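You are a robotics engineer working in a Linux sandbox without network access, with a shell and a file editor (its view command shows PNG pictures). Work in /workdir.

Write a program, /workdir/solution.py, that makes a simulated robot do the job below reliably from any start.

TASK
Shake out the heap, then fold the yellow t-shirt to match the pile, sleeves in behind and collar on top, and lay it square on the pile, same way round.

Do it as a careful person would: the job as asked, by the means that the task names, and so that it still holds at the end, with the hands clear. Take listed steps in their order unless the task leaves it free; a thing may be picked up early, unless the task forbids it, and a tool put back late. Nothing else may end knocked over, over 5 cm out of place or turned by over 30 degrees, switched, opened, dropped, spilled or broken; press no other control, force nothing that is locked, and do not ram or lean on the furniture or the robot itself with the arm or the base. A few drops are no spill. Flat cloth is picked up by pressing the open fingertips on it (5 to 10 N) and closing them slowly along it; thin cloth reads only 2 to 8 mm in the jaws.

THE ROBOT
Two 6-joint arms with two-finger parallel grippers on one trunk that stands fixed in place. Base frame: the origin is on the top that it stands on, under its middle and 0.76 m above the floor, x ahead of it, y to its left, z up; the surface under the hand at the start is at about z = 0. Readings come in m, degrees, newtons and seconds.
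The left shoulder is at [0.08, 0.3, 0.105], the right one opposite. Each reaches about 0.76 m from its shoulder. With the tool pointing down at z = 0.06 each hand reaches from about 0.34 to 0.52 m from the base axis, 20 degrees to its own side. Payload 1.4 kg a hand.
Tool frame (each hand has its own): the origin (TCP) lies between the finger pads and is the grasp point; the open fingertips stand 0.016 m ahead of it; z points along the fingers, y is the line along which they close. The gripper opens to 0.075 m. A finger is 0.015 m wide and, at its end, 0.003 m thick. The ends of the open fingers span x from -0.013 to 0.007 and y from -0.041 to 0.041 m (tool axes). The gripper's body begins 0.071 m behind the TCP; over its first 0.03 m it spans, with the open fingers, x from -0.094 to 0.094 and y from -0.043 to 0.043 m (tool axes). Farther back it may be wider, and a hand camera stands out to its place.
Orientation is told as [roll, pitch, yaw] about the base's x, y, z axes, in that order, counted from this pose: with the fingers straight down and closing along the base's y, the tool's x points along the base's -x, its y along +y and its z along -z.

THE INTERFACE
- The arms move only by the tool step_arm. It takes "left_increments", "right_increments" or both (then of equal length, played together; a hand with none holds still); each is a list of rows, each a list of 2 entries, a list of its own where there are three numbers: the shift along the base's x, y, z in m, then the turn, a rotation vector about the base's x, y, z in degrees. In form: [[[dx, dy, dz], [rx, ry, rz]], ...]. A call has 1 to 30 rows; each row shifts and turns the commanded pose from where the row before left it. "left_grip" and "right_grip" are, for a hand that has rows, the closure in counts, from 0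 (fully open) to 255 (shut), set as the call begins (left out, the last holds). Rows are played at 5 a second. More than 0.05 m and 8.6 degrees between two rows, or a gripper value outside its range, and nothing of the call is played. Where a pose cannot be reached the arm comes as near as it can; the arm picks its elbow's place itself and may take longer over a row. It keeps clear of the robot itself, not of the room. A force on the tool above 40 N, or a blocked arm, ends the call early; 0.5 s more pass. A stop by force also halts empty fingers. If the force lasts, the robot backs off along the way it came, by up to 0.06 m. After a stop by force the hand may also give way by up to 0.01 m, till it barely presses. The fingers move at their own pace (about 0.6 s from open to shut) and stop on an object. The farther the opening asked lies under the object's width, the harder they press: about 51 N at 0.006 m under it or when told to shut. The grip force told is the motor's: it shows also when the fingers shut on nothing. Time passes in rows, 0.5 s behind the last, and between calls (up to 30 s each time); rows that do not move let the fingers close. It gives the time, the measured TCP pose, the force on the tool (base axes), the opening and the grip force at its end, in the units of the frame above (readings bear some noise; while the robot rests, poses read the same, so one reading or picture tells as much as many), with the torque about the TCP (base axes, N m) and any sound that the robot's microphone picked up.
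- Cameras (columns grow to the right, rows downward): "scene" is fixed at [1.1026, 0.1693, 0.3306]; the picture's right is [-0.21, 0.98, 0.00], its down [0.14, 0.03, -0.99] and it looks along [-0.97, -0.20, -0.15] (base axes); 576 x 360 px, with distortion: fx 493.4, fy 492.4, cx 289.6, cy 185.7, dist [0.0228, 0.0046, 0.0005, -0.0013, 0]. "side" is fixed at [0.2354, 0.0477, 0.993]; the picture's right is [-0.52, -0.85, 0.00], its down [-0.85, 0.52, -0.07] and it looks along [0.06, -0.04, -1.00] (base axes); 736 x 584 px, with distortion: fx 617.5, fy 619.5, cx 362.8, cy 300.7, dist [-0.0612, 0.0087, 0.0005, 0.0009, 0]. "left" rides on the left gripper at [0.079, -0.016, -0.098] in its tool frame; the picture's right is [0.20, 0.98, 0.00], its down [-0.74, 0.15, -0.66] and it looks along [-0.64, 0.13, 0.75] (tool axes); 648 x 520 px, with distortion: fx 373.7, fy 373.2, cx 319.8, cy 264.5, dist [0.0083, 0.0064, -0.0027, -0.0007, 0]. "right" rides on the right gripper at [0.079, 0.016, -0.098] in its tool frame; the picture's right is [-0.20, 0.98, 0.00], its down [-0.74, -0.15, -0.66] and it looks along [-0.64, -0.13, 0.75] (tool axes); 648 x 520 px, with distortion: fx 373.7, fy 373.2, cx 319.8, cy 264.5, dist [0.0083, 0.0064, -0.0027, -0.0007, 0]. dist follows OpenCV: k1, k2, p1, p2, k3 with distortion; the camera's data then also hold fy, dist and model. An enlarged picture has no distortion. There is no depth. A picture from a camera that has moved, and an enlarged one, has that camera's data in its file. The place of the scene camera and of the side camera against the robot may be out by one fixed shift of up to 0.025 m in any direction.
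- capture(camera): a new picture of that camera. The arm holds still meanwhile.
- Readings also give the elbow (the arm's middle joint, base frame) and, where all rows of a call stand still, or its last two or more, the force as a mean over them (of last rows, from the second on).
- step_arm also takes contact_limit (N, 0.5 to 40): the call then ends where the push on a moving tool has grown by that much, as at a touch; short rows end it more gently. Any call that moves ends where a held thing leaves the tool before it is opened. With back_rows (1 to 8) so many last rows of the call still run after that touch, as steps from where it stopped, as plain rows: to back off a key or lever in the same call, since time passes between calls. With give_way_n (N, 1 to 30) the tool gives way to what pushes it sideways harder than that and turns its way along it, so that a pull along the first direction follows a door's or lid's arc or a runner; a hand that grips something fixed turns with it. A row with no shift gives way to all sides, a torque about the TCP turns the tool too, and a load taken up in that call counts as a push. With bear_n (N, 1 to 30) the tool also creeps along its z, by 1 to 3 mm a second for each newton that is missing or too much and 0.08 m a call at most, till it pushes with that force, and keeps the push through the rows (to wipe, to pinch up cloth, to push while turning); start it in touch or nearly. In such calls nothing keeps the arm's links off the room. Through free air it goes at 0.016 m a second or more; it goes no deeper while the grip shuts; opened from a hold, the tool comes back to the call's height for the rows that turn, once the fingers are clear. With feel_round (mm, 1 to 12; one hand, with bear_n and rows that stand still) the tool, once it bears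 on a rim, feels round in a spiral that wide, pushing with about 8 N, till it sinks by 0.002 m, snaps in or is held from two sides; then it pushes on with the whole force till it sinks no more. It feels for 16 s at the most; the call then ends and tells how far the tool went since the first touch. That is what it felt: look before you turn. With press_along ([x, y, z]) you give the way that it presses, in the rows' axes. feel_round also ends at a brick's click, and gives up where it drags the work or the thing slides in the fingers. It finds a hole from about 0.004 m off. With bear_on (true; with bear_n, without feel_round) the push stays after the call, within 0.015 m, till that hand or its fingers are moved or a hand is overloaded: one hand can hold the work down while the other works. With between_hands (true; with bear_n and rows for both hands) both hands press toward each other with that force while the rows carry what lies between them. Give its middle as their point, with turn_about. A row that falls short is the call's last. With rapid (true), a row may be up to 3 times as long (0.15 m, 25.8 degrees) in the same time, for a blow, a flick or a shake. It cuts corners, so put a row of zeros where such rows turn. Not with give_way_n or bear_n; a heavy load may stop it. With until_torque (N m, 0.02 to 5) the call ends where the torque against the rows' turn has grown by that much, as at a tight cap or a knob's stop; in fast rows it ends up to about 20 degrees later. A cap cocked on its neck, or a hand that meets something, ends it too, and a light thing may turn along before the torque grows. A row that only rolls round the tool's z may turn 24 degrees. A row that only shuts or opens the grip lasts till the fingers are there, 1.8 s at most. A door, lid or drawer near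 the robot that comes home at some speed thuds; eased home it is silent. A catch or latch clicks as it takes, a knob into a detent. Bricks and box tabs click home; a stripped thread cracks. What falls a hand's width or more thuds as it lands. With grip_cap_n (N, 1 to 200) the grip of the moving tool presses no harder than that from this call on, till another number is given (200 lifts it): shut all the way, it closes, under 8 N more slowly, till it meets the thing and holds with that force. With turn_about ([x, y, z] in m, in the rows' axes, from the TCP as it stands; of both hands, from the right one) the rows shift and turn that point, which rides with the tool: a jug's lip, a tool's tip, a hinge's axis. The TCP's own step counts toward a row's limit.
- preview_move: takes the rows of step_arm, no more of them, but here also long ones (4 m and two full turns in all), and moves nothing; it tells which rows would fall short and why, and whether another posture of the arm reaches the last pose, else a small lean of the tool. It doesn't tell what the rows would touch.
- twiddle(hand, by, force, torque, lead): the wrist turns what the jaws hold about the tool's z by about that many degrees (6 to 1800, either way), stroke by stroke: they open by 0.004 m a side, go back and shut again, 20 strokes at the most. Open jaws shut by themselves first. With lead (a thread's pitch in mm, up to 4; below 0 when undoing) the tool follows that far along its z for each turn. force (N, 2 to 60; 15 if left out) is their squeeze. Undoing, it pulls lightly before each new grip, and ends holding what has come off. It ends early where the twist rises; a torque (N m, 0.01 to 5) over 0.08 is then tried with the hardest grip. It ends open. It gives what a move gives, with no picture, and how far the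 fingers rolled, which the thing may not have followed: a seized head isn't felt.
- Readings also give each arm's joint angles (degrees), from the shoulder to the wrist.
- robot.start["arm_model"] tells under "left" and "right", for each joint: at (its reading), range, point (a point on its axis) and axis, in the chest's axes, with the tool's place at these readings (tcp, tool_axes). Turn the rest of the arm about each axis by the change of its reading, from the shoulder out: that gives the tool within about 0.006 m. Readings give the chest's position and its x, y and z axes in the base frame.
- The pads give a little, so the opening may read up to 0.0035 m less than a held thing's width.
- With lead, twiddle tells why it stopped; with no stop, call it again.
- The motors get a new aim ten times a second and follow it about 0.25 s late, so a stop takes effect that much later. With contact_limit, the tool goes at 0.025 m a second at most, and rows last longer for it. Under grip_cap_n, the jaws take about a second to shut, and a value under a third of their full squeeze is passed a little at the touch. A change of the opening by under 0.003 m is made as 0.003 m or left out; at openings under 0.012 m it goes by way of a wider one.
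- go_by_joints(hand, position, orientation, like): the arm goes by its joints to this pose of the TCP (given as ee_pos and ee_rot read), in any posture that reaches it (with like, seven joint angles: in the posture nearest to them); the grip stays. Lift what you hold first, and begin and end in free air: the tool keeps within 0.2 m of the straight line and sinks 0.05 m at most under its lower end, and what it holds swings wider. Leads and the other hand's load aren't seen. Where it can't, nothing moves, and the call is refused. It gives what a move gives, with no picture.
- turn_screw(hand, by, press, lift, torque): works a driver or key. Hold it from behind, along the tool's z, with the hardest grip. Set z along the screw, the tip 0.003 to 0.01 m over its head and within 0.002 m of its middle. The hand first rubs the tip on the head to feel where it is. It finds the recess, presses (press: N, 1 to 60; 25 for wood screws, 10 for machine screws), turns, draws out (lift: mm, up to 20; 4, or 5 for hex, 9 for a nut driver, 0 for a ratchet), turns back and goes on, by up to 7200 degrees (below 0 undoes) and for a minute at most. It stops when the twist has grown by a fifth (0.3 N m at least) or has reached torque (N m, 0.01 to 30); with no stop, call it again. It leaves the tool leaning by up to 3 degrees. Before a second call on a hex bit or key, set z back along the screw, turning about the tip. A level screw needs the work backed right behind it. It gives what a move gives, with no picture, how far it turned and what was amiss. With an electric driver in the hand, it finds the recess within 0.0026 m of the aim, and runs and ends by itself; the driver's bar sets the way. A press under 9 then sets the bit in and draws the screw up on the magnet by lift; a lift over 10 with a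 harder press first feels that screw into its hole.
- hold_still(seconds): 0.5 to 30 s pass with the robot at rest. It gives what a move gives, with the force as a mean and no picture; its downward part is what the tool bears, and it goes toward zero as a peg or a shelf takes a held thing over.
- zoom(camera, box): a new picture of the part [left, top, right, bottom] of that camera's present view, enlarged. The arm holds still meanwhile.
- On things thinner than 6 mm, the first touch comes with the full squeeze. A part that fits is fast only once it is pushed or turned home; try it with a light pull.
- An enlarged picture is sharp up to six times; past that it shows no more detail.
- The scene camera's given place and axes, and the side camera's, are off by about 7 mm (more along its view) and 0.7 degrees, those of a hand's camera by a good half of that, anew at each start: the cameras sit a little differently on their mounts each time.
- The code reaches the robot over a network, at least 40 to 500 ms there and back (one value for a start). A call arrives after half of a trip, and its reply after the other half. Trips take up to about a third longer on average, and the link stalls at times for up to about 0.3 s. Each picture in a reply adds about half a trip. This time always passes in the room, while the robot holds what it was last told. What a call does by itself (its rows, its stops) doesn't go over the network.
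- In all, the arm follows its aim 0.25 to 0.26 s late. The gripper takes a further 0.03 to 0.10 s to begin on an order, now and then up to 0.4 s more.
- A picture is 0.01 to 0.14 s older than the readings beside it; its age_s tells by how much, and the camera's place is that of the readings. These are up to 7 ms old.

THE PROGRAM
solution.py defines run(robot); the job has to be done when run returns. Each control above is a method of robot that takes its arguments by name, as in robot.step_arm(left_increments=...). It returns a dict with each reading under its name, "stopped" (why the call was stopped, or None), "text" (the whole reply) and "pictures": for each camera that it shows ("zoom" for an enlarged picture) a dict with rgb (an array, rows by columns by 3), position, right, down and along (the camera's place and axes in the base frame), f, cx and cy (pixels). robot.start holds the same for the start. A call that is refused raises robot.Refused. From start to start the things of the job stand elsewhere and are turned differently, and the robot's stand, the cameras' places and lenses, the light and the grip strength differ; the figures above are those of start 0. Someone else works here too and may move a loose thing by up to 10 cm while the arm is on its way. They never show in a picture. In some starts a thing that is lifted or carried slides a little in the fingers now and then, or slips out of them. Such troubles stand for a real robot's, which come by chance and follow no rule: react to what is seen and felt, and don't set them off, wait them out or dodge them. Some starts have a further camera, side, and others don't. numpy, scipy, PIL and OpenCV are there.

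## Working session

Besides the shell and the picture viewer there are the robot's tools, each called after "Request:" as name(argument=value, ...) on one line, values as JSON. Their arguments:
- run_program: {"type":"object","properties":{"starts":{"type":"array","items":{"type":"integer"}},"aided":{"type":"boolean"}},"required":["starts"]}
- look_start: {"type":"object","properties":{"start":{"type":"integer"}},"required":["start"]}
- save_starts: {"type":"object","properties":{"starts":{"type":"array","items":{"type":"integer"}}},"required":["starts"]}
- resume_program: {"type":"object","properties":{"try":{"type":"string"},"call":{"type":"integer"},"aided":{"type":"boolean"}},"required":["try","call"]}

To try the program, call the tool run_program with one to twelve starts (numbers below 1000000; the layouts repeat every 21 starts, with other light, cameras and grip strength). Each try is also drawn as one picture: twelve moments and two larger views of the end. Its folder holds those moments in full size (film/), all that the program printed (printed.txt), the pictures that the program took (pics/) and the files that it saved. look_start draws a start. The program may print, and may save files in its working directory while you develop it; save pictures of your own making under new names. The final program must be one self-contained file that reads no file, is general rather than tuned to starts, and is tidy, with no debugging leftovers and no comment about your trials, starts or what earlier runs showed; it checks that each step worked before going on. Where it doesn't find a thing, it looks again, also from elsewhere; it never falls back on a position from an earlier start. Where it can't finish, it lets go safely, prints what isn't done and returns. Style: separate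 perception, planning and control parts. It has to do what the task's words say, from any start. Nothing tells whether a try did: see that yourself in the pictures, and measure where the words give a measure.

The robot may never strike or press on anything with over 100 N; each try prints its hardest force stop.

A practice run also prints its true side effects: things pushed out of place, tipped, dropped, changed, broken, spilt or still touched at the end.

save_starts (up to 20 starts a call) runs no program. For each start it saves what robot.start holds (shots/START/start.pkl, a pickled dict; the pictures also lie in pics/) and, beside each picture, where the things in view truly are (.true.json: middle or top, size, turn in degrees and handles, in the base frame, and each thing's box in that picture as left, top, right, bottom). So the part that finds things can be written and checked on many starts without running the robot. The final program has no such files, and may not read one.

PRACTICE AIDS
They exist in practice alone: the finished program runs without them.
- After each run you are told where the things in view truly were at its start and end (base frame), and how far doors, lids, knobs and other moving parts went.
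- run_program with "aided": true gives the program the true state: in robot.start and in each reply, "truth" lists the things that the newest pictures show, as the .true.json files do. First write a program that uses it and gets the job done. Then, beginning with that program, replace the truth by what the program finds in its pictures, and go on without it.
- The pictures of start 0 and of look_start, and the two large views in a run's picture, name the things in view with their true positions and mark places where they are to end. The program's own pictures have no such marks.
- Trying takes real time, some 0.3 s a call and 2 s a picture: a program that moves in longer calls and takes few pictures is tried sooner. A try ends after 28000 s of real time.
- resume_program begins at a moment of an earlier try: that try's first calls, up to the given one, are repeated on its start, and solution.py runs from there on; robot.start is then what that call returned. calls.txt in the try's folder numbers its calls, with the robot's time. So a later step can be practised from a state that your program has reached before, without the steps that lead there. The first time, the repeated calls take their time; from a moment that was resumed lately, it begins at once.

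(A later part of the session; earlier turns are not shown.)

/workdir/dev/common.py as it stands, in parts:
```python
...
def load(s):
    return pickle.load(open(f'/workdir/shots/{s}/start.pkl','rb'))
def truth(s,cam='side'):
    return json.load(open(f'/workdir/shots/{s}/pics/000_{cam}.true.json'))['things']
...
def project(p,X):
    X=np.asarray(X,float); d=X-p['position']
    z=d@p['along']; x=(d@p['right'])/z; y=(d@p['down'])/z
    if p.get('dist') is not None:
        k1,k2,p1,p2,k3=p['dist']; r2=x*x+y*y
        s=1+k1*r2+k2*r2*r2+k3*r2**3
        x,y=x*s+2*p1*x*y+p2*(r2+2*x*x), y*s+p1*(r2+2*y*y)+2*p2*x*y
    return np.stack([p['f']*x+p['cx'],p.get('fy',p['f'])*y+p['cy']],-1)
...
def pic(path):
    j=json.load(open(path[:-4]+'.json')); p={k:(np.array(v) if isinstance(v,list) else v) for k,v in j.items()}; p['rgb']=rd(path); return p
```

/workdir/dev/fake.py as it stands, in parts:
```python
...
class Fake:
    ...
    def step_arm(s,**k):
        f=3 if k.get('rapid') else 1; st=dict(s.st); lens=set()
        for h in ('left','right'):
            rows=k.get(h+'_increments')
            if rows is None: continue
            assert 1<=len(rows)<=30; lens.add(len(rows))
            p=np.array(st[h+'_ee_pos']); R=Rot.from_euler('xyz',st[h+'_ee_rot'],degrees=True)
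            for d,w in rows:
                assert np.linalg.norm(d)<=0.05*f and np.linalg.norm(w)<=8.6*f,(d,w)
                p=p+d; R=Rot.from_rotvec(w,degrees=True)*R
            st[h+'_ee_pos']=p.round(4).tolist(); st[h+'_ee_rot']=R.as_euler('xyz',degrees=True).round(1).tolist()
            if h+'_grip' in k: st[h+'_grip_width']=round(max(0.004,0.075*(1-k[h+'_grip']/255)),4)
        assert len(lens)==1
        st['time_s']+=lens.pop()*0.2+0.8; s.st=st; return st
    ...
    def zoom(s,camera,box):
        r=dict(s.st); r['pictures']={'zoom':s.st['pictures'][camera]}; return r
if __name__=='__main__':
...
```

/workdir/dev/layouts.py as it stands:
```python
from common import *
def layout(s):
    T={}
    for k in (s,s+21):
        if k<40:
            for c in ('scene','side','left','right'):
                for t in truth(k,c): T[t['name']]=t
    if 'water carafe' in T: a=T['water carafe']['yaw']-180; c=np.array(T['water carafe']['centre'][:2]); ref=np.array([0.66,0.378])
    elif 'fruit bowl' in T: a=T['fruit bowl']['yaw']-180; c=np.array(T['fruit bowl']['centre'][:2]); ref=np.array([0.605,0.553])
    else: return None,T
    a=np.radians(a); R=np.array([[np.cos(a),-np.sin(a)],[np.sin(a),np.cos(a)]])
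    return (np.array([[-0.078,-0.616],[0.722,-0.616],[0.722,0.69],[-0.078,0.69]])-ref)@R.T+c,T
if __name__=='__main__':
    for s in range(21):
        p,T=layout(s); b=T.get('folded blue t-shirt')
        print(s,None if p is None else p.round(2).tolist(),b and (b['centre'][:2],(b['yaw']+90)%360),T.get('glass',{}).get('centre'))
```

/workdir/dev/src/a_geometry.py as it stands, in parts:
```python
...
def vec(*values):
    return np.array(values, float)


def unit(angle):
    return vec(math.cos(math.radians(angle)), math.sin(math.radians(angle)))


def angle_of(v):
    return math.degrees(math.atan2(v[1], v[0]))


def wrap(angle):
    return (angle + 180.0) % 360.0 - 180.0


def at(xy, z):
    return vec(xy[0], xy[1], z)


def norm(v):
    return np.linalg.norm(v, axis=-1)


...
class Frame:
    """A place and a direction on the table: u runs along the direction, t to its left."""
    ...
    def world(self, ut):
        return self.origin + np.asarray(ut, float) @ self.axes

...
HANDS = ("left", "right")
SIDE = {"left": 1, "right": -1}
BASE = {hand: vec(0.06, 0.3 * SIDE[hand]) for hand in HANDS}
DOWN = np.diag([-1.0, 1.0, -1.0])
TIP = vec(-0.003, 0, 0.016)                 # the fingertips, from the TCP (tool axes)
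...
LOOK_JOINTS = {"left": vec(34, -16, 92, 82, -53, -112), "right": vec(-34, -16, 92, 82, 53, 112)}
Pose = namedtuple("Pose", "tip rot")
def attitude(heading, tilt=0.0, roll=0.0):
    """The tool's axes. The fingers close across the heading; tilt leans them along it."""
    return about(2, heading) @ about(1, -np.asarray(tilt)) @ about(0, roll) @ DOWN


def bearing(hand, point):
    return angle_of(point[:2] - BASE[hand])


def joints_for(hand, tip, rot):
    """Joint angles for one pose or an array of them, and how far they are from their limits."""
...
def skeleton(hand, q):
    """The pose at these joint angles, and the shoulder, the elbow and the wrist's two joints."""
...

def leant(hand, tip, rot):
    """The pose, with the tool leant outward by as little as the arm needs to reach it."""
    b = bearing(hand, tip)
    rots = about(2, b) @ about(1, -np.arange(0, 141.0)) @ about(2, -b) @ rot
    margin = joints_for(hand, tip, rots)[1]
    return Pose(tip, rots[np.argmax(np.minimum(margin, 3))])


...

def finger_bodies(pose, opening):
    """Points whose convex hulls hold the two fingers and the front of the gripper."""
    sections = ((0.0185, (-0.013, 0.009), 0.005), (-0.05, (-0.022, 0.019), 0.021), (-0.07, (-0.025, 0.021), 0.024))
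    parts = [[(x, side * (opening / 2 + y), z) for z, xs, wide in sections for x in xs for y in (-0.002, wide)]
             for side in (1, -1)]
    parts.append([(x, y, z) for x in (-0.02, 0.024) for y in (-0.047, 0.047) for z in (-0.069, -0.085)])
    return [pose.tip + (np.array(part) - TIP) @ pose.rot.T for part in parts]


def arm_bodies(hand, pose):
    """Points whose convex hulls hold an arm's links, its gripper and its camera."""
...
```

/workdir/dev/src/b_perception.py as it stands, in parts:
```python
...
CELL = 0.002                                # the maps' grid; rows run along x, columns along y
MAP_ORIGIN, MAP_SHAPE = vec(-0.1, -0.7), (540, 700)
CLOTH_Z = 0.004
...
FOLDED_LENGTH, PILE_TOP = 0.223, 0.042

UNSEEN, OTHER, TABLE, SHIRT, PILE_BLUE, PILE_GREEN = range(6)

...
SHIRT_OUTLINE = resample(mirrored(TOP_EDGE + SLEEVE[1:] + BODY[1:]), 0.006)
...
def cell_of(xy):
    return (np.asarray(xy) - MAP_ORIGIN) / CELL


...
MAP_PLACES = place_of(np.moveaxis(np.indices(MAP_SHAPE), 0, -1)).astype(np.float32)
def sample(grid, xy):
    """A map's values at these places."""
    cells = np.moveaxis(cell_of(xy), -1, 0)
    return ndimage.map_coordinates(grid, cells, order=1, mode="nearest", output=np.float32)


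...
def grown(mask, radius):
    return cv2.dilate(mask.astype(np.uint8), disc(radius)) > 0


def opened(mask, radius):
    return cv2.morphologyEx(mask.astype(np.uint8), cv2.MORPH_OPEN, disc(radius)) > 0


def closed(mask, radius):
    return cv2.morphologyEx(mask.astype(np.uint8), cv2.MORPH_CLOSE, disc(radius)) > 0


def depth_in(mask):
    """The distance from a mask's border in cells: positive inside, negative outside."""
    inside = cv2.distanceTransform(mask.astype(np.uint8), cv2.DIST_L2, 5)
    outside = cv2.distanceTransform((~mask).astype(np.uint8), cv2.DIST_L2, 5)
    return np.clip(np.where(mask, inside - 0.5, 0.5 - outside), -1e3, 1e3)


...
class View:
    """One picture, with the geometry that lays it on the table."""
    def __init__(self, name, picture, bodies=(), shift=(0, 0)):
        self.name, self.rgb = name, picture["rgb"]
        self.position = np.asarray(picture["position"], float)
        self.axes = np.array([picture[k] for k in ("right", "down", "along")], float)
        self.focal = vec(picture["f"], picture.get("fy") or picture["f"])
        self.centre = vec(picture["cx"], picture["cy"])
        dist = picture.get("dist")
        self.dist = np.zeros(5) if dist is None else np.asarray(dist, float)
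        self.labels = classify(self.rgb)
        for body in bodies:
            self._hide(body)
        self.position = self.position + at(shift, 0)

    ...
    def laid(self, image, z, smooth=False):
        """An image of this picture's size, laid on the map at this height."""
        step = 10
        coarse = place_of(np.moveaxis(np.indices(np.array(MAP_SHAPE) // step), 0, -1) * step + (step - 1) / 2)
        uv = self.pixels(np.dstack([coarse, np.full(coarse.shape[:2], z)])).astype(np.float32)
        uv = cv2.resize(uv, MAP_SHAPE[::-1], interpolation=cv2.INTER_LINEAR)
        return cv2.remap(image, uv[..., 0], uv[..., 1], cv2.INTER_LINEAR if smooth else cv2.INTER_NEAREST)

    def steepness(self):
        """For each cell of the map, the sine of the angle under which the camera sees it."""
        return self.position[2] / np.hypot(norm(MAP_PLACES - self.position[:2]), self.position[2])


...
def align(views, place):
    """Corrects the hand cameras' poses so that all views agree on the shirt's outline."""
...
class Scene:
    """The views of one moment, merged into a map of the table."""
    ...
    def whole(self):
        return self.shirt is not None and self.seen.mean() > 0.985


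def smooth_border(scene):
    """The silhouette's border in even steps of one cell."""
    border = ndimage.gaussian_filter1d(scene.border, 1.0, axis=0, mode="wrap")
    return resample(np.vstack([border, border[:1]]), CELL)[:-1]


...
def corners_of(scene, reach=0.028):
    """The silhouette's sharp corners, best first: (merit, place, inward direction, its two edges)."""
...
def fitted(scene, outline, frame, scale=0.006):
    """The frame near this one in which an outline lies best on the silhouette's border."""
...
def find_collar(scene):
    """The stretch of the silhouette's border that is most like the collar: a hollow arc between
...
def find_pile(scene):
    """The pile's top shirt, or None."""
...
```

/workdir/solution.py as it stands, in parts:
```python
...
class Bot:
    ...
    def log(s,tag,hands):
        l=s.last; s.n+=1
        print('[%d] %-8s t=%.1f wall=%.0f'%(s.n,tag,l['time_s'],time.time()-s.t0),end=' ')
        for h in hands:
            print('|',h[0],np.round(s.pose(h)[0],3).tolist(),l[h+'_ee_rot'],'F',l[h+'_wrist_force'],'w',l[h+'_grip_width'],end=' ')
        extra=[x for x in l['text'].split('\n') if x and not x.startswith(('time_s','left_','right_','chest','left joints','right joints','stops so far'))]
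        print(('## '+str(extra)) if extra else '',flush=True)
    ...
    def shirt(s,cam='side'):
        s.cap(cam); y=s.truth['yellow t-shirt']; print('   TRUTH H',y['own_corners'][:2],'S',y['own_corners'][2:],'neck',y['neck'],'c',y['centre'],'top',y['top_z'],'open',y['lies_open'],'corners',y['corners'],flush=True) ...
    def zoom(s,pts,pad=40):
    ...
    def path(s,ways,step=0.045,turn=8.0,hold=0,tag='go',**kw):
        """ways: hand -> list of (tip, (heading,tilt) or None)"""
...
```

View /workdir/dev/out/a.png

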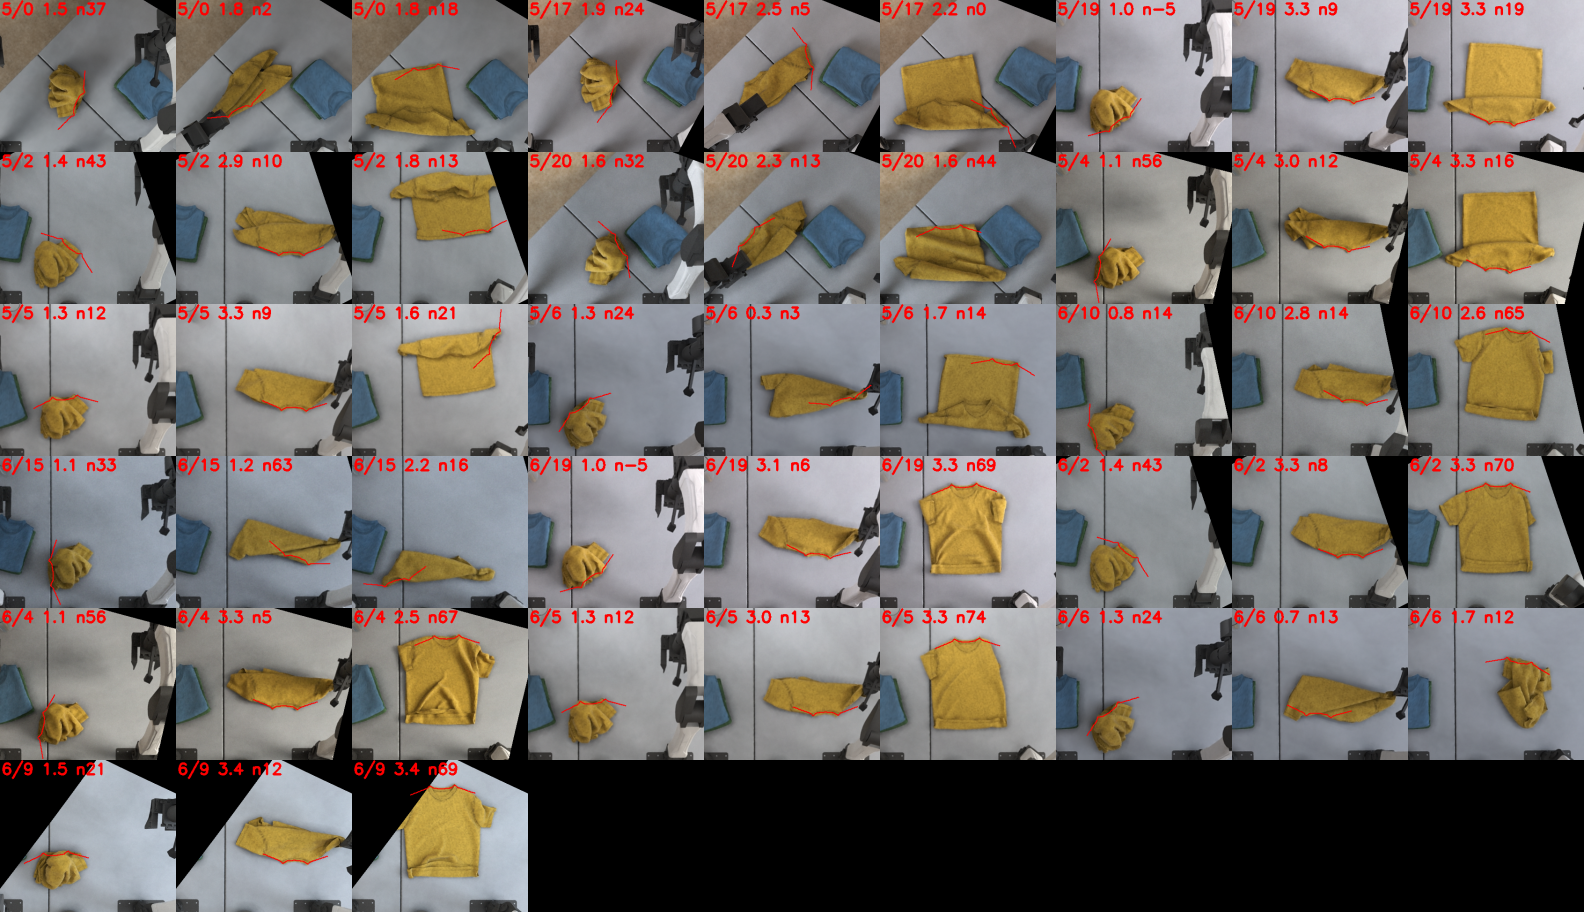

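```bash
cd /workdir/dev; python3 - <<'E'
p='src/a_geometry.py'; s=open(p).read()
a=s.index("def leant(hand"); b=s.index("def finger_bodies")
s=s[:a]+'''def strain(hand, tip, rot, floor=0.0):
    """Zero for a pose that is well in reach, with the gripper's body clear of the arm's own foot,
    of the post between the arms and of what lies under it; else how far the pose is from that."""
    camera = tip + rot @ vec(0.082, 0, -0.114)
    body = tip + rot @ vec(-0.02, 0, -0.12)
    lowest = tip[..., 2] - 0.087 * rot[..., 2, 2] - 0.094 * np.abs(rot[..., 2, 0]) - 0.043 * np.abs(rot[..., 2, 1])
    intrusion = np.maximum.reduce([0.125 - norm(camera[..., :2] - BASE[hand]),
                                   0.16 - norm(body[..., :2] - BASE[hand]),
                                   0.085 - norm(camera[..., :2] - POST),
                                   0.13 - norm(body[..., :2] - POST),
                                   floor + 0.004 - lowest])
    return np.maximum(4 - joints_for(hand, tip, rot)[1], 0) + 300 * np.maximum(intrusion, 0)


'''+s[b:]
s=s.replace('DOWN = np.diag','POST = vec(-0.04, 0)\nDOWN = np.diag')
open(p,'w').write(s)

p='src/b_perception.py'; s=open(p).read()
s+='''

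def border_place(scene, start, way, length):
    """The place that far along the silhouette's border from a start, and the inward direction there."""
    border = smooth_border(scene)
    i = norm(border - start).argmin()
    sense = 1 if (border[(i + 8) % len(border)] - border[i - 8]) @ way > 0 else -1
    i += sense * round(length / CELL)
    behind, here, ahead = (border[(i + k) % len(border)] for k in (-8, 0, 8))
    return here, max((angle_of(ahead - behind) + turn for turn in (90, -90)),
                     key=lambda a: sample(scene.depth, here + 0.01 * unit(a)[None])[0])


def filling(outline, step=0.01):
    """Points that fill an outline evenly."""
    outline = np.asarray(outline, np.float32)
    grid = np.stack(np.meshgrid(*(np.arange(lo + step / 2, hi, step)
                                  for lo, hi in zip(outline.min(0), outline.max(0)))), -1).reshape(-1, 2)
    return grid[[cv2.pointPolygonTest(outline, tuple(map(float, p)), False) > 0 for p in grid]]


SHIRT_FILLING = filling(SHIRT_OUTLINE)
Flat = namedtuple("Flat", "frame body sleeves stray")


def find_flat(scene, collar):
    """How well the silhouette is that of the shirt spread out: its frame, the shares of the body and
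    of the two sleeves that are there, and the area outside the pattern."""
    u, t = SHIRT_OUTLINE[:, 0], np.abs(SHIRT_OUTLINE[:, 1])
    outline = np.vstack([SHIRT_OUTLINE[u > 0.22]] + 4 * [SHIRT_OUTLINE[(u < 0.03) & (t < 0.07)]])
    toward_hem = angle_of(scene.centre - collar.frame.origin)
    frame = fitted(scene, outline, Frame(collar.frame.origin, toward_hem), 0.01)
    there = sample(scene.depth, frame.world(SHIRT_FILLING)) > -0.004
    u, t = SHIRT_FILLING.T
    sleeves = [there[(u < 0.19) & (side * t > 0.165)].mean() for side in (1, -1)]
    body = there[np.abs(t) < 0.15].mean()
    return Flat(frame, body, sleeves, max(0.0, scene.area - there.sum() * 0.01 ** 2))


def offset_seen(depth, view, label, place, z):
    """How far a close view shows a patch near a place from where a map has it, and the misfit left."""
    half, search, band = 40, 25, 0.008
    labels = view.laid(view.labels, z)
    near = np.clip(depth_in(closed(labels == label, 2)) * CELL, -band, band)
    weight = ~grown(labels == UNSEEN, 4) * np.exp(-0.5 * (norm(MAP_PLACES - place) / 0.04) ** 2)
    row, column = np.round(cell_of(place)).astype(int)

    def window(grid, size):
        return cv2.getRectSubPix(grid.astype(np.float32), (2 * size + 1,) * 2, (float(column), float(row)))

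    weight = window(weight, half)
    cost = cv2.matchTemplate(window(np.clip(depth, -band, band), half + search), window(near, half),
                             cv2.TM_SQDIFF, mask=np.sqrt(weight)) / (weight.sum() + 1e-6)
    offsets = (search - np.moveaxis(np.indices(cost.shape), 0, -1)) * CELL
    best = np.unravel_index((cost + 0.003 * norm(offsets) ** 2).argmin(), cost.shape)
    return offsets[best], math.sqrt(max(cost[best], 0))


class Room:
    """What is known of the table: where its top ends and where the pile and other things stand."""

    def __init__(self):
        self.labels = np.zeros(MAP_SHAPE, np.uint8)
        self.edge = self.pile = None

    def learn(self, scene):
        fresh = scene.labels != UNSEEN
        if scene.shirt is not None:
            fresh &= ~grown(scene.shirt, 4)
        self.labels[fresh] = scene.labels[fresh]
        beyond = opened(closed((self.labels == OTHER) | (self.labels == SHIRT), 2), 10)
        self.edge = -depth_in(beyond) * CELL
        self.pile = -depth_in(opened(closed(self.labels >= PILE_BLUE, 3), 5)) * CELL

    def hazard(self, places):
        """How bad it is for cloth to lie at these places."""
        return (np.clip((0.015 - sample(self.edge, places)) / 0.03, 0, 4)
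                + 1.5 * np.clip((0.015 - sample(self.pile, places)) / 0.03, 0, 2))
'''
open(p,'w').write(s)
E
cat > src/c_planning.py <<'E'


# ======================================================================================
# Planning
# ======================================================================================
# A waypoint is (x, y, z, heading, tilt, roll) of the fingertips.

# One pinch with one or both hands and what follows it. grips: a waypoint for each hand; legs: lists
# of waypoints for each hand, with a shake between two legs; rides: the legs belong to the cloth, and
# are shifted along if it is found a little off.
Move = namedtuple("Move", "grips opening legs step rides")

EASING = np.stack(np.meshgrid(np.arange(-36, 37, 12), np.arange(-42, 103, 6), np.arange(-90, 91, 6)), -1).reshape(-1, 3)
EASING_COST = vec(3, 1, 1.8)

SHOULDER_RUN, SHOULDER_SLACK = 0.085, 0.015
FOLD_OPENING, FOLD_INSET = 0.034, 0.016
FOLD_LINE = ((0.0, 0.223, 0.45), (0.092, 0.085, 0.078))
HALF_FOLD = "hem2"


def way(xy, z, heading, tilt=0.0, roll=0.0):
    return vec(xy[0], xy[1], z, heading, tilt, roll)


def pose_of(waypoint):
    return Pose(waypoint[:3], attitude(*waypoint[3:]))


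def raised(waypoint, by):
    return waypoint + vec(0, 0, by, 0, 0, 0)


def eased(hand, waypoints, costs=EASING_COST):
    """The waypoints with the tool turned and leant by as little as the arm needs, and the strain left."""
    changes, last, worst = [], np.zeros(3), 0.0
    for waypoint in waypoints:
        if last.any() or strain(hand, *pose_of(waypoint)) > 0:
            strains = strain(hand, waypoint[:3], attitude(*(waypoint[3:] + EASING).T))
            best = (25 * strains + np.abs(EASING) @ costs + 0.4 * np.abs(EASING - last) @ costs).argmin()
            last, worst = EASING[best], max(worst, strains[best])
        changes.append(last)
    changes = np.array(changes, float)
    changes[1:-1] = (changes[:-2] + 2 * changes[1:-1] + changes[2:]) / 4
    return np.array(waypoints) + np.c_[np.zeros((len(changes), 3)), changes], worst


def level_grip(hand, place, headings, slack=0, z=0.0):
    """The waypoint that sets both fingertips on a place with about one of these headings, and its cost."""
    turn, tilt, heading = np.meshgrid(np.arange(-slack, slack + 1, 5), np.arange(-40, 41, 2), headings)
    b = bearing(hand, place)
    heading = b + wrap(heading + turn - b)
    rot = attitude(heading, tilt)
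    cost = (np.abs(tilt) + 1.2 * np.abs(turn) + 0.1 * np.abs(heading - b)
            + 25 * sum(strain(hand, at(place, z + up), rot) for up in (0, 0.03)))
    best = np.unravel_index(cost.argmin(), cost.shape)
    return way(place, z, heading[best], tilt[best]), cost[best]


def heading_for(hand, place, heading):
    """The same heading, counted so that the wrist reaches it without passing its stop."""
    return bearing(hand, place) + wrap(heading - bearing(hand, place))


def roomiest(room, footprint, wished, handled):
    """The frame near the wished one in which a footprint lies best on the free table, with the
    places that the hands must get at (hand, u, t) neither too near their arms nor too far."""
    best = (math.inf, wished)
    shifts = np.stack(np.meshgrid(np.arange(-0.06, 0.061, 0.01), np.arange(-0.16, 0.161, 0.01)), -1).reshape(-1, 2)
    for turn in range(-30, 31, 3):
        frame = Frame(wished.origin, wished.angle + turn)
        cost = 10 * room.hazard(frame.world(footprint) + shifts[:, None]).mean(1)
        cost += (turn / 45) ** 2 + ((shifts / (0.08, 0.2)) ** 2).sum(1)
        for hand, *place in handled:
            places = frame.world(place) + shifts
            reach = norm(places - BASE[hand])
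            cost += (np.maximum(0.2 - reach, 0) / 0.02) ** 2 + (np.maximum(reach - 0.56, 0) / 0.06) ** 2
            cost += (np.maximum(0.18 - norm(places - POST), 0) / 0.02) ** 2
        if cost.min() < best[0]:
            best = (cost.min(), Frame(frame.origin + shifts[cost.argmin()], frame.angle))
    return best[1]


def plan_draw(scene, room, skip):
    """Lifts the shirt by a corner and draws it out across the table, which bares its shoulders."""
    strip = filling([(0, -0.06), (0.1, -0.08), (0.47, -0.08), (0.47, 0.09), (0.1, 0.09), (0, 0.03)], 0.02)
    lay = roomiest(room, strip, Frame((0.32, -0.235), 90), [("right", 0.1, 0.06), ("left", 0.37, 0.06)])
    moves = []
    for corner in corners_of(scene):
        along, across = sorted(corner.edges, key=lambda e: abs(wrap(e - angle_of(scene.centre - corner.place))))
        place = corner.place + 0.015 * unit(along) + 0.022 * unit(across)
        if sample(room.edge, [place])[0] < 0.02 or sample(room.pile, [place])[0] < 0.02:
            continue
        for hand, turn in (("right", 0), ("left", 180)):
            grip, cost = level_grip(hand, place, [along + turn], 40)
            top, end = lay.world([(0.46, 0), (0, 0)])
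            heading = heading_for(hand, end, lay.angle + turn)
            leg = [raised(grip, 0.06), way((place + top) / 2, 0.32, (grip[3] + heading) / 2),
                   way(top, 0.54, heading), way(lay.world((0.04, 0)), 0.07, heading), way(end, 0.015, heading)]
            moves.append((corner.merit - cost / 150 - 0.2 * (hand == "left"), corner,
                          Move({hand: grip}, 0.04, [{hand: leg}], 0.04, False)))
    moves.sort(key=lambda m: -m[0])
    corners = list(dict.fromkeys(id(m[1]) for m in moves))
    return next((m[2] for m in moves if id(m[1]) == corners[skip % len(corners)]), None)


def plan_shake(scene, collar, room):
    """Lifts the shirt by both shoulders, shakes it out and lays it down flat, its back up."""
    places = []
    for side in (1, -1):
        tip = collar.frame.world((0, side * 0.05))
        edge, inward = border_place(scene, tip, side * collar.frame.axes[1], SHOULDER_RUN)
        places.append(edge + 0.016 * unit(inward))
    places.sort(key=lambda place: -place[1])
    half = (norm(places[0] - places[1]) - SHOULDER_SLACK) / 2
    depth = collar.frame.local(places)[:, 0].mean()
    across = angle_of(places[0] - places[1]) - 90
    hem_away = (abs(wrap(collar.frame.angle - across)) < 90) != (collar.front > FRONT_SHOWS)
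    sense = 1 if hem_away else -1
    handled = [(hand, u, sense * SIDE[hand] * t) for hand in HANDS for u, t in ((depth, half), (0.43, 0.14))]
    lay = roomiest(room, SHIRT_FILLING[::3], Frame((0.16, 0), 0) if hem_away else Frame((0.6, 0), 180), handled)
    heading = wrap(lay.angle + (0 if hem_away else 180))
    grips, lift, down = {}, {}, {}
    for hand, place in zip(HANDS, places):
        grips[hand], cost = level_grip(hand, place, [across], 40)
        if cost > 250:
            return None
        t = sense * SIDE[hand] * half
        lift[hand] = [raised(grips[hand], 0.06), way(lay.world((0.24, t)), 0.5, heading)]
        down[hand] = [way(lay.world((u, t)), z, heading)
                      for u, z in ((0.46, 0.44), (depth + 0.09, 0.06), (depth, 0.012))]
    return Move(grips, 0.04, [lift, down], 0.04, False)


def arc(start, end, height, count=7):
    """Waypoints from one to another over half an ellipse."""
    a = np.linspace(0, math.pi, count + 1)[1:, None]
    return list(start + (end - start) * (1 - np.cos(a)) / 2 + vec(0, 0, height, 0, 0, 0) * np.sin(a))


def fold_line(u):
    return np.interp(u, *FOLD_LINE)


def plan_flap(scene, frame, room, side, part):
    """Folds a part of one side in over the fold line: the sleeve, the hem's corner, or whatever
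    stands out farthest. None if that part stands out no more."""
    local = frame.local(scene.points)
    u, over = local[:, 0], side * local[:, 1] - fold_line(local[:, 0])
    free = (sample(room.edge, scene.points) > 0.012) & (sample(scene.depth, scene.points) > FOLD_INSET - 0.002)
    merit = {"sleeve": over - 0.2 * u - (u > 0.24), "hem": over + 0.6 * u - (u < 0.3), "rest": over}[part]
    i = np.where(free, merit, -9).argmax()
    stands_out = over[i] + FOLD_INSET
    if stands_out < (0.016 if part == "rest" else 0.025):
        return None
    radius = stands_out - FOLD_INSET - FOLD_OPENING / 2
    target = frame.world((u[i], side * (fold_line(u[i]) - max(radius, 0) + 0.004)))
    options = []
    for hand in HANDS:
        grip, cost = level_grip(hand, scene.points[i], [frame.angle, frame.angle + 180], 30)
        end = way(target, 0.016 if part == "sleeve" else 0.012, *grip[3:])
        cost += 40 * max(0, norm(target - BASE[hand]) - 0.45) + 50 * norm(scene.points[i] - BASE[hand])
        leg = arc(grip, end, max(0.8 * radius, 0.03))
        options.append((cost, Move({hand: grip}, FOLD_OPENING, [{hand: leg}], 0.025, True)))
    return min(options, key=lambda option: option[0])[1]


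def plan_halving(scene, frame):
    """Folds the strip in half."""
    local = frame.local(scene.points)
    length = np.percentile(local[np.abs(local[:, 1]) < 0.06, 0], 99.7)
    grips, legs = {}, {}
    if HALF_FOLD == "hem1":
        start, end = frame.world([(length - 0.018, 0), (2 * FOLDED_LENGTH - length + 0.04, 0)])
        options = [(hand, *level_grip(hand, start, [frame.angle + 90, frame.angle - 90], 70)) for hand in HANDS]
        hand, grip, _ = min(options, key=lambda option: option[2])
        grips[hand], legs[hand] = grip, arc(grip, way(end, 0.028, grip[3]), 0.15, 9)
    else:
        for hand in HANDS:
            t = 0.068 * SIDE[hand] * (1 if abs(wrap(frame.angle)) < 90 else -1)
            heading = wrap(2 * frame.angle) / 2
            if HALF_FOLD == "hem2":
                start, end = frame.world([(length - 0.016, t), (2 * FOLDED_LENGTH - length + 0.035, t)])
                turns = 0, 45 * SIDE[hand]
            else:
                start, end = frame.world([(0.035, t), (2 * FOLDED_LENGTH - 0.05, t)])
                turns = 45 * SIDE[hand], 0
            grips[hand] = level_grip(hand, start, [heading + turns[0]], 10)[0]
            legs[hand] = arc(grips[hand], way(end, 0.026, heading + turns[1]), 0.15, 9)
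    return Move(grips, FOLD_OPENING, [legs], 0.03, True)


def plan_stacking(crease, toward_collar, face_up, pile):
    """Takes the folded shirt by the middle of its crease and lays it on the pile, collar end first."""
    hanging = toward_collar + (0 if face_up else 180)
    place = crease + 0.014 * unit(toward_collar)
    options = []
    for hand in HANDS:
        for turn in (90, -90):
            grip, cost = level_grip(hand, place, [hanging + turn], 10)
            heading = heading_for(hand, pile.world((0.12, 0)), pile.angle + 180 + turn)
            over = place + 0.17 * unit(toward_collar)
            leg = [raised(grip, 0.04), way(place + 0.06 * unit(toward_collar), 0.14, grip[3]), way(over, 0.25, grip[3]),
                   way((over + pile.origin) / 2, 0.3, (grip[3] + heading) / 2)]
            leg += [way(pile.world((u, 0)), PILE_TOP + z, heading)
                    for u, z in ((-0.025, 0.245), (-0.015, 0.2), (0.17, 0.06), (FOLDED_LENGTH - 0.008, 0.02))]
            done, left = eased(hand, leg, vec(4, 2, 1))
            cost += 25 * left + np.abs(done - leg)[-3:, 3:].mean(0) @ vec(4, 2, 1)
            options.append((cost, Move({hand: grip}, 0.055, [{hand: list(done)}], 0.03, False)))
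    return min(options, key=lambda option: option[0])[1]
E
sed -i 's/^UNSEEN, OTHER, TABLE/COLLAR_SHOWS, FRONT_SHOWS = 2.5, 0.04\n\nUNSEEN, OTHER, TABLE/' src/b_perception.py
cat > src/d_control.py <<'E'


# ======================================================================================
# Control
# ======================================================================================

STILL = [[0, 0, 0], [0, 0, 0]]
HOVER, PINCH_FORCE, EMPTY = 0.05, 6, 0.0008


class Unfinished(Exception):
    """The job cannot be carried on."""


class Arms:
    """Moves the two arms and keeps their latest readings."""

    def __init__(self, robot):
        self.robot, self.reading = robot, robot.start
        self.waypoint = {}

    def pose(self, hand):
        rot = Rotation.from_euler("xyz", self.reading[hand + "_ee_rot"], degrees=True).as_matrix() @ DOWN
        return Pose(np.array(self.reading[hand + "_ee_pos"]) + rot @ TIP, rot)

    def opening(self, hand):
        return self.reading[hand + "_grip_width"]

    def holding(self, hands):
        return all(self.opening(hand) > EMPTY for hand in hands)

    def step(self, rows, opening=None, **options):
        """Plays rows for one hand or both; False if something stopped them."""
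        if opening is not None:
            options.update({hand + "_grip": round(255 * (1 - opening / 0.075)) for hand in rows})
        for first in range(0, len(next(iter(rows.values()))), 30):
            self.reading = self.robot.step_arm(**{hand + "_increments": rows[hand][first:first + 30]
                                                  for hand in rows}, **options)
            if self.reading["stopped"]:
                return False
        return True

    def play(self, paths, opening=None, rapid=False, pause=0):
        """Goes through poses, one row for each unless the step to it is too long for that."""
        longest, widest = (0.11, 22) if rapid else (0.049, 8.4)
        rows = {hand: [STILL] * pause for hand in paths}
        here = {hand: self.pose(hand) for hand in paths}
        for poses in zip(*paths.values()):
            steps = {}
            for hand, pose in zip(paths, poses):
                steps[hand] = (pose.tip - pose.rot @ TIP - here[hand].tip + here[hand].rot @ TIP,
                               Rotation.from_matrix(pose.rot @ here[hand].rot.T).as_rotvec(degrees=True))
                here[hand] = pose
            count = max(1, *(math.ceil(max(norm(d) / longest, norm(w) / widest)) for d, w in steps.values()))
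            for hand, (d, w) in steps.items():
                rows[hand] += [[(d / count).tolist(), (w / count).tolist()]] * count
        return self.step(rows, opening, **({"rapid": True} if rapid else {}))

    def travel(self, goals, opening=None):
        """Goes briskly through free air to each hand's poses in turn, with the joints turning evenly."""
        paths = {hand: [] for hand in goals}
        here = {hand: self.pose(hand) for hand in goals}
        for poses in zip(*goals.values()):
            ends = {hand: (joints_for(hand, *here[hand])[0], joints_for(hand, *pose)[0])
                    for hand, pose in zip(goals, poses)}
            count = max(math.ceil(max(np.abs(b - a).max() / 15, norm(pose.tip - here[hand].tip) / 0.07))
                        for (hand, (a, b)), pose in zip(ends.items(), poses))
            for (hand, (a, b)), pose in zip(ends.items(), poses):
                lowest = min(here[hand].tip[2], pose.tip[2])
                for q in np.linspace(a, b, count + 1)[1:-1]:
                    tip, rot = skeleton(hand, q)[0]
                    paths[hand].append(Pose(at(tip, max(tip[2], lowest)), rot))
                paths[hand].append(pose)
                here[hand] = pose
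        return self.play(paths, opening, rapid=True)

    def park(self):
        """Raises both hands, shut, to where their cameras look down on the table."""
        goals = {hand: [skeleton(hand, LOOK_JOINTS[hand])[0]] for hand in HANDS}
        for _ in range(2):
            away = {hand: poses for hand, poses in goals.items()
                    if norm(self.pose(hand).tip - poses[0].tip) > 0.03 or self.opening(hand) > 0.005}
            if away:
                self.travel(away, 0.0)

    def hover(self, grips, opening):
        """Brings the open fingers over their grips; False if they do not get there."""
        goals = {hand: [pose_of(eased(hand, [raised(grip, up)])[0][0]) for up in (HOVER + 0.08, HOVER)]
                 for hand, grip in grips.items()}
        self.travel(goals, opening)
        return all(norm(self.pose(hand).tip - goals[hand][-1].tip) < 0.03 for hand in grips)

    def pinch(self, grips):
        """Presses the fingertips on the cloth, closes them along it and raises it a little."""
        near = {hand: Pose(grip[:3] - 0.012 * pose_of(grip).rot[:, 2], pose_of(grip).rot)
                for hand, grip in grips.items()}
        for _ in range(2):
            self.play({hand: [pose] for hand, pose in near.items()})
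            if all(norm((self.pose(hand).tip - pose.tip)[:2]) < 0.005 for hand, pose in near.items()):
                break
        self.step({hand: [STILL] * 4 for hand in grips}, bear_n=PINCH_FORCE)
        self.step({hand: [STILL] * 3 for hand in grips}, 0.0, bear_n=PINCH_FORCE)
        self.step({hand: [[[0, 0, 0.03], [0, 0, 0]]] for hand in grips})
        self.waypoint.update(grips)
        return self.holding(grips)

    def carry(self, legs, step):
        """Carries the cloth through waypoints in steps of at most this length; False if it is lost."""
        dense = {hand: [] for hand in legs}
        here = {hand: np.r_[self.pose(hand).tip, self.waypoint[hand][3:]] for hand in legs}
        for waypoints in zip(*legs.values()):
            count = max(math.ceil(max(norm((w - here[hand])[:3]) / step, norm((w - here[hand])[3:]) / 8, 0.1))
                        for hand, w in zip(legs, waypoints))
            for hand, waypoint in zip(legs, waypoints):
                dense[hand] += list(np.linspace(here[hand], waypoint, count + 1)[1:])
                here[hand] = waypoint
        dense = {hand: eased(hand, waypoints)[0] for hand, waypoints in dense.items()}
        self.waypoint.update({hand: waypoints[-1] for hand, waypoints in dense.items()})
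        played = self.play({hand: [pose_of(w) for w in waypoints] for hand, waypoints in dense.items()})
        return played and self.holding(legs)

    def shake(self, hands):
        stroke = vec(0.1, 0, -0.04)
        rows = [[stroke.tolist(), [0, 0, 0]], STILL, [(-stroke).tolist(), [0, 0, 0]], STILL] * 2
        return self.step({hand: rows for hand in hands}, rapid=True) and self.holding(hands)

    def release(self, hands):
        """Opens the fingers a little and draws them up out of the cloth."""
        paths = {}
        for hand in hands:
            here = np.r_[self.pose(hand).tip, self.waypoint[hand][3:]]
            paths[hand] = [pose_of(w) for w in eased(hand, [raised(here, up) for up in (0.02, 0.05, 0.09)])[0]]
        self.play(paths, 0.026, pause=3)


class Eyes:
    """Takes the pictures and keeps what they have taught about the room and the fixed camera."""

    def __init__(self, robot, arms):
        self.robot, self.arms = robot, arms
        self.fixed = ["side"] if "side" in robot.start["pictures"] else []
        self.shift = np.zeros(2)
        self.shirt_place = vec(0.3, 0)
        self.room = Room()

    def view(self, camera):
        picture = self.robot.capture(camera=camera)["pictures"][camera]
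        bodies = []
        for hand in HANDS:
            bodies += finger_bodies(self.arms.pose(hand), self.arms.opening(hand))
            if hand != camera:
                bodies += arm_bodies(hand, self.arms.pose(hand))
        return View(camera, picture, bodies, self.shift if camera == "side" else (0, 0))

    def look(self, survey=False):
        """The table as it is now, with the hands out of the way."""
        self.arms.park()
        views = [self.view(camera) for camera in self.fixed]
        scene = Scene(views, self.shirt_place)
        if survey or not scene.whole():
            views = views + [self.view(hand) for hand in HANDS]
            if not survey:
                align(views, self.shirt_place)
            wider = Scene(views, self.shirt_place)
            self.room.learn(wider)
            scene = scene if scene.whole() else wider
        if scene.shirt is None:
            raise Unfinished("the yellow t-shirt is not to be seen")
        self.room.learn(scene)
        self.shirt_place = scene.centre
        return scene

    def offset(self, scene, hand, place):
        """Where the hovering hand's camera finds the cloth, from where the scene has it; None if
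        the cloth there is no longer as it was."""
        offset, misfit = offset_seen(scene.depth, self.view(hand), SHIRT, place, CLOTH_Z)
        if misfit > 0.0045 or norm(offset) > 0.045:
            return None
        if scene.views[0].name == "side":
            self.shift = self.shift + 0.4 * np.clip(offset, -0.02, 0.02)
        return offset
E
cat > src/e_job.py <<'E'


# ======================================================================================
# The job
# ======================================================================================

class Job:
    def __init__(self, robot):
        self.arms = Arms(robot)
        self.eyes = Eyes(robot, self.arms)
        self.room = self.eyes.room
        self.scene = None

    def perform(self, move):
        """Carries out a move and looks at what came of it; False if it was broken off."""
        done = self.handle(move)
        self.scene = self.eyes.look()
        return done

    def handle(self, move):
        arms, hands = self.arms, list(move.grips)
        if not arms.hover(move.grips, move.opening):
            return False
        shifts = {}
        for hand, grip in move.grips.items():
            offset = self.eyes.offset(self.scene, hand, grip[:2])
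            if offset is None:
                return False
            shifts[hand] = way(offset, 0, 0)
        held = arms.pinch({hand: grip + shifts[hand] for hand, grip in move.grips.items()})
        for number, legs in enumerate(move.legs):
            if held and number:
                held = arms.shake(hands)
            if held:
                held = arms.carry({hand: [w + move.rides * shifts[hand] for w in leg] for hand, leg in legs.items()},
                                  move.step)
        arms.release(hands)
        return held

    def shake_out(self):
        """Gets the shirt flat on the table, back up, and gives its frame."""
        draws, shakes = 0, 0
        for _ in range(SPREAD_TRIES):
            collar = find_collar(self.scene)
            move = None
            if collar.merit > COLLAR_SHOWS:
                flat = find_flat(self.scene, collar)
                if shakes and collar.front < FRONT_SHOWS and flat.body > (0.95 if shakes < 2 else 0.9):
                    return flat.frame
                move = plan_shake(self.scene, collar, self.room)
                shakes += move is not None
            if move is None:
                move = plan_draw(self.scene, self.room, draws // 2)
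                draws += 1
            if move is not None:
                self.perform(move)
        raise Unfinished("the t-shirt would not lie flat")

    def fold_sides(self, frame):
        for side, part in ((1, "sleeve"), (1, "hem"), (-1, "sleeve"), (-1, "hem"), (1, "rest"), (-1, "rest")):
            for _ in range(2):
                move = plan_flap(self.scene, frame, self.room, side, part)
                if move is None or self.perform(move):
                    break

    def do(self):
        self.scene = self.eyes.look(survey=True)
        frame = self.shake_out()
        self.fold_sides(frame)
        self.perform(plan_halving(self.scene, frame))
        face_up = HALF_FOLD == "collar2"
        toward = frame.angle + (0 if face_up else 180)
        local = Frame(frame.origin, toward).local(self.scene.points)
        u = np.percentile(local[np.abs(local[:, 1]) < 0.04, 0], 0.5)
        t = np.mean(np.percentile(local[local[:, 0] < u + 0.06, 1], (2, 98)))
        pile = find_pile(self.scene)
        if pile is None or not pile.sure:
            raise Unfinished("the pile is not to be seen")
        self.perform(plan_stacking(Frame(frame.origin, toward).world((u, t)), toward, face_up, pile.frame))


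SPREAD_TRIES = 4


def run(robot):
    job = Job(robot)
    try:
        job.do()
    except Unfinished as reason:
        print("Not done:", reason)
E
cat > src/z_hooks.py <<'E'


# ---- development hooks (not part of the final program)
import builtins, time as _time, os as _os, pickle as _pickle, traceback as _tb
def print(*a,**k):
    with open('log.txt','a') as f: builtins.print(*a,file=f)
def _r(x,n=3):
    if isinstance(x,Frame): return (_r(x.origin),round(wrap(x.angle),1))
    if isinstance(x,np.ndarray): return np.round(x,n).tolist()
    if isinstance(x,dict): return {k:_r(v,n) for k,v in x.items()}
    if isinstance(x,(tuple,list)): return [_r(v,n) for v in x]
    if isinstance(x,(float,np.floating)): return round(float(x),4)
    return x
class _Spy:
    def __init__(s,robot): s.r=robot; s.start=robot.start; s.Refused=robot.Refused; s.n=0; s.t0=_time.time(); s.truth={}; s.t=0
    def __getattr__(s,k): return getattr(s.r,k)
    def capture(s,camera):
        r=s.r.capture(camera=camera); s.n+=1
        for t in r.get('truth') or []: s.truth[t['name']]=t
        print('[%d] pic %s'%(s.n,camera)); return r
    def step_arm(s,**k):
        l=s.r.step_arm(**k); s.n+=1; s.t=l['time_s']
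        names=[f.name for f in _tb.extract_stack()]; tag=[n for n in names if n in('park','hover','pinch','carry','shake','release','peer','stroke','push')]
        o='[%d] %-7s t=%.1f w=%.0f'%(s.n,tag[-1] if tag else '',l['time_s'],_time.time()-s.t0)
        for h in HANDS:
            if h+'_increments' in k:
                R=Rotation.from_euler('xyz',l[h+'_ee_rot'],degrees=True).as_matrix()@DOWN
                o+=' |%s%d %s %s F%s g%s'%(h[0],len(k[h+'_increments']),_r(np.array(l[h+'_ee_pos'])+R@TIP),[round(v) for v in l[h+'_ee_rot']],[round(v) for v in l[h+'_wrist_force']],l[h+'_grip_width'])
        extra=[x for x in l['text'].split('\n') if x and not x.startswith(('time_s','left_','right_','chest','left joints','right joints','stops so far'))]
        print(o.replace(', ',','),('## '+str(extra)[:400]) if extra else '',('STOPPED '+str(l['stopped'])) if l['stopped'] else ''); return l
def _watch(name,show):
    f=globals()[name]
    def g(*a,**k):
        r=f(*a,**k); print('   ',name,str(show(r,a)).replace(', ',',')); return r
    globals()[name]=g
_mv=lambda r,a:([x for x in a if isinstance(x,(str,int))],r and (_r(r.grips),'->',{h:_r(l[-1]) for h,l in r.legs[-1].items()}))
for _n in list(globals()):
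    if _n.startswith('plan_'): _watch(_n,_mv)
    elif _n.startswith('find_') or _n in('offset_seen','roomiest'): _watch(_n,lambda r,a:_r(r))
_look=Eyes.look
def _look2(self,*a,**k):
    sc=_look(self,*a,**k); spy=self.robot; y=spy.truth.get('yellow t-shirt')
    print('    LOOK %d views %d area %.4f centre %s shift %s'%(spy.n,len(sc.views),sc.area,_r(sc.centre),_r(self.shift)), y and 'TRUTH c %s top %s open %s neck %s'%(y['centre'],y['top_z'],y['lies_open'],y['neck']))
    im=np.zeros(MAP_SHAPE+(3,),np.uint8); best=np.zeros(MAP_SHAPE)
    for v in sc.views:
        m=np.where(v.laid(v.labels,CLOTH_Z)==UNSEEN,0,v.steepness()+(v.name=='side')); b=m>best
        im[b]=v.laid(v.rgb,CLOTH_Z,True)[b]; best[b]=m[b]
    cv2.imwrite('map_%03d.png'%spy.n,im[...,::-1])
    if spy.t>MAX_T: raise Unfinished('dev time limit')
    return sc
Eyes.look=_look2
MAX_T=1e9
_run=run
def run(robot):
    key=str(robot.start['left_ee_pos'])+str(robot.start['right_ee_pos'])+str(np.round(robot.start['pictures']['scene']['position'],4).tolist())
    v=VARIANTS.get(key,{}); globals().update(v); print('variant',v,_os.getcwd())
    spy=_Spy(robot)
    try: _run(spy)
    except Exception: print(_tb.format_exc())
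    for cam in ('scene',): spy.capture(cam)
    print('END',_r({k:{a:b for a,b in t.items() if a!='box'} for k,t in spy.truth.items() if 'shirt' in k}))
E
cat > build.py <<'E'
"""build.py [variants.py]: dev build with hooks; build.py final: clean build"""
import sys,glob,numpy as np
from common import load
src=''.join(open(f).read() for f in sorted(glob.glob('/workdir/dev/src/[a-e]_*.py')))
if sys.argv[1:]!=['final']:
    V={}
    if sys.argv[1:]:
        g={}; exec(open(sys.argv[1]).read(),g)
        for s,v in g['V'].items():
            st=load(s); V[str(st['left_ee_pos'])+str(st['right_ee_pos'])+str(np.round(st['pictures']['scene']['position'],4).tolist())]=v
        assert len(V)==len(g['V'])
    src+=open('/workdir/dev/src/z_hooks.py').read()+'VARIANTS=%r\n'%V
open('/workdir/solution.py','w').write(src)
E
cat > fake2.py <<'E'
"""kinematic stand-in with a drawn cloth that goes through the ideal stages"""
import sys,os,importlib.util,numpy as np,cv2
sys.path.insert(0,'/workdir/dev')
from common import *
from fake import Fake
from layouts import layout
sp=importlib.util.spec_from_file_location('sol','/workdir/solution.py'); m=importlib.util.module_from_spec(sp); sp.loader.exec_module(m)
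class F(Fake):
    def __init__(s,n,pics):
        super().__init__(n); s.st['stopped']=None; s.pics=pics; s.k=0; s.n=n
    def step_arm(s,**k):
        st=super().step_arm(**k)
        for h in m.HANDS:
            if k.get(h+'_grip')==255 and 'bear_n' in k: s.held=True
            if k.get(h+'_grip')==round(255*(1-0.026/0.075)) and getattr(s,'held',0): s.k+=1; s.held=False
            if h+'_increments' in k:
                R=m.Rotation.from_euler('xyz',st[h+'_ee_rot'],degrees=True).as_matrix()@m.DOWN
                if m.joints_for(h,np.array(st[h+'_ee_pos'])+R@m.TIP,R)[1]<0: st['text']='UNREACHABLE END'
                else: st['text']=''
        return st
    def capture(s,camera):
        side=s.pics[min(s.k,len(s.pics)-1)]
        if camera not in m.HANDS: return dict(pictures={camera:side})
        h=camera; sg=m.SIDE[h]; R=m.Rotation.from_euler('xyz',s.st[h+'_ee_rot'],degrees=True).as_matrix()@m.DOWN
        ax=np.array([[0.20*sg,0.98,0],[-0.74,0.15*sg,-0.66],[-0.64,0.13*sg,0.75]])@R.T
        p=dict(position=np.array(s.st[h+'_ee_pos'])+R@[0.079,-0.016*sg,-0.098],right=ax[0],down=ax[1],along=ax[2],f=373.7,cx=320,cy=264)
        X,Y=np.meshgrid(np.arange(648),np.arange(520)); d=np.dstack([(X-320)/373.7,(Y-264)/373.7,np.ones(X.shape)])@ax
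        W=p['position']+d*((0.004-p['position'][2])/np.minimum(d[...,2:],-0.01)); uv=project(side,W+[0.008,-0.005,0]).astype(np.float32)
        p['rgb']=cv2.remap(side['rgb'],uv[...,0],uv[...,1],cv2.INTER_LINEAR,borderValue=(150,150,155))
        return dict(pictures={camera:p})
if __name__=='__main__':
    os.makedirs('/tmp/fk',exist_ok=True); os.chdir('/tmp/fk'); open('log.txt','w')
    n=int(sys.argv[1]); m.run(F(n,[pic('/workdir/runs/'+f+'.png') for f in sys.argv[2:]]))
E
python3 build.py; sed -i 's/^SPREAD_TRIES = 4/SPREAD_TRIES = 4\nFRONT_SHOWS=1/' ../solution.py;  time python3 fake2.py 2 006_start2/pics/000_side 006_start2/pics/009_side 006_start2/pics/035_side 006_start2/pics/035_side 006_start2/pics/047_side 006_start2/pics/070_side; cut -c1-220 /tmp/fk/log.txt | head -70; tail -12 /tmp/fk/log.txt | cut -c1-250
```

```text
variant {} /tmp/fk
[1] park    t=2.4 w=0 |l8 [0.355,0.296,0.34] [-7,56,131] F[0,0,0] g0.004 |r8 [0.355,-0.296,0.34] [7,56,-131] F[-1,0,0] g0.004  
[2] pic side
[3] pic left
[4] pic right
    LOOK 4 views 1 area 0.0291 centre [0.224, 0.065] shift [0.0, 0.0] None
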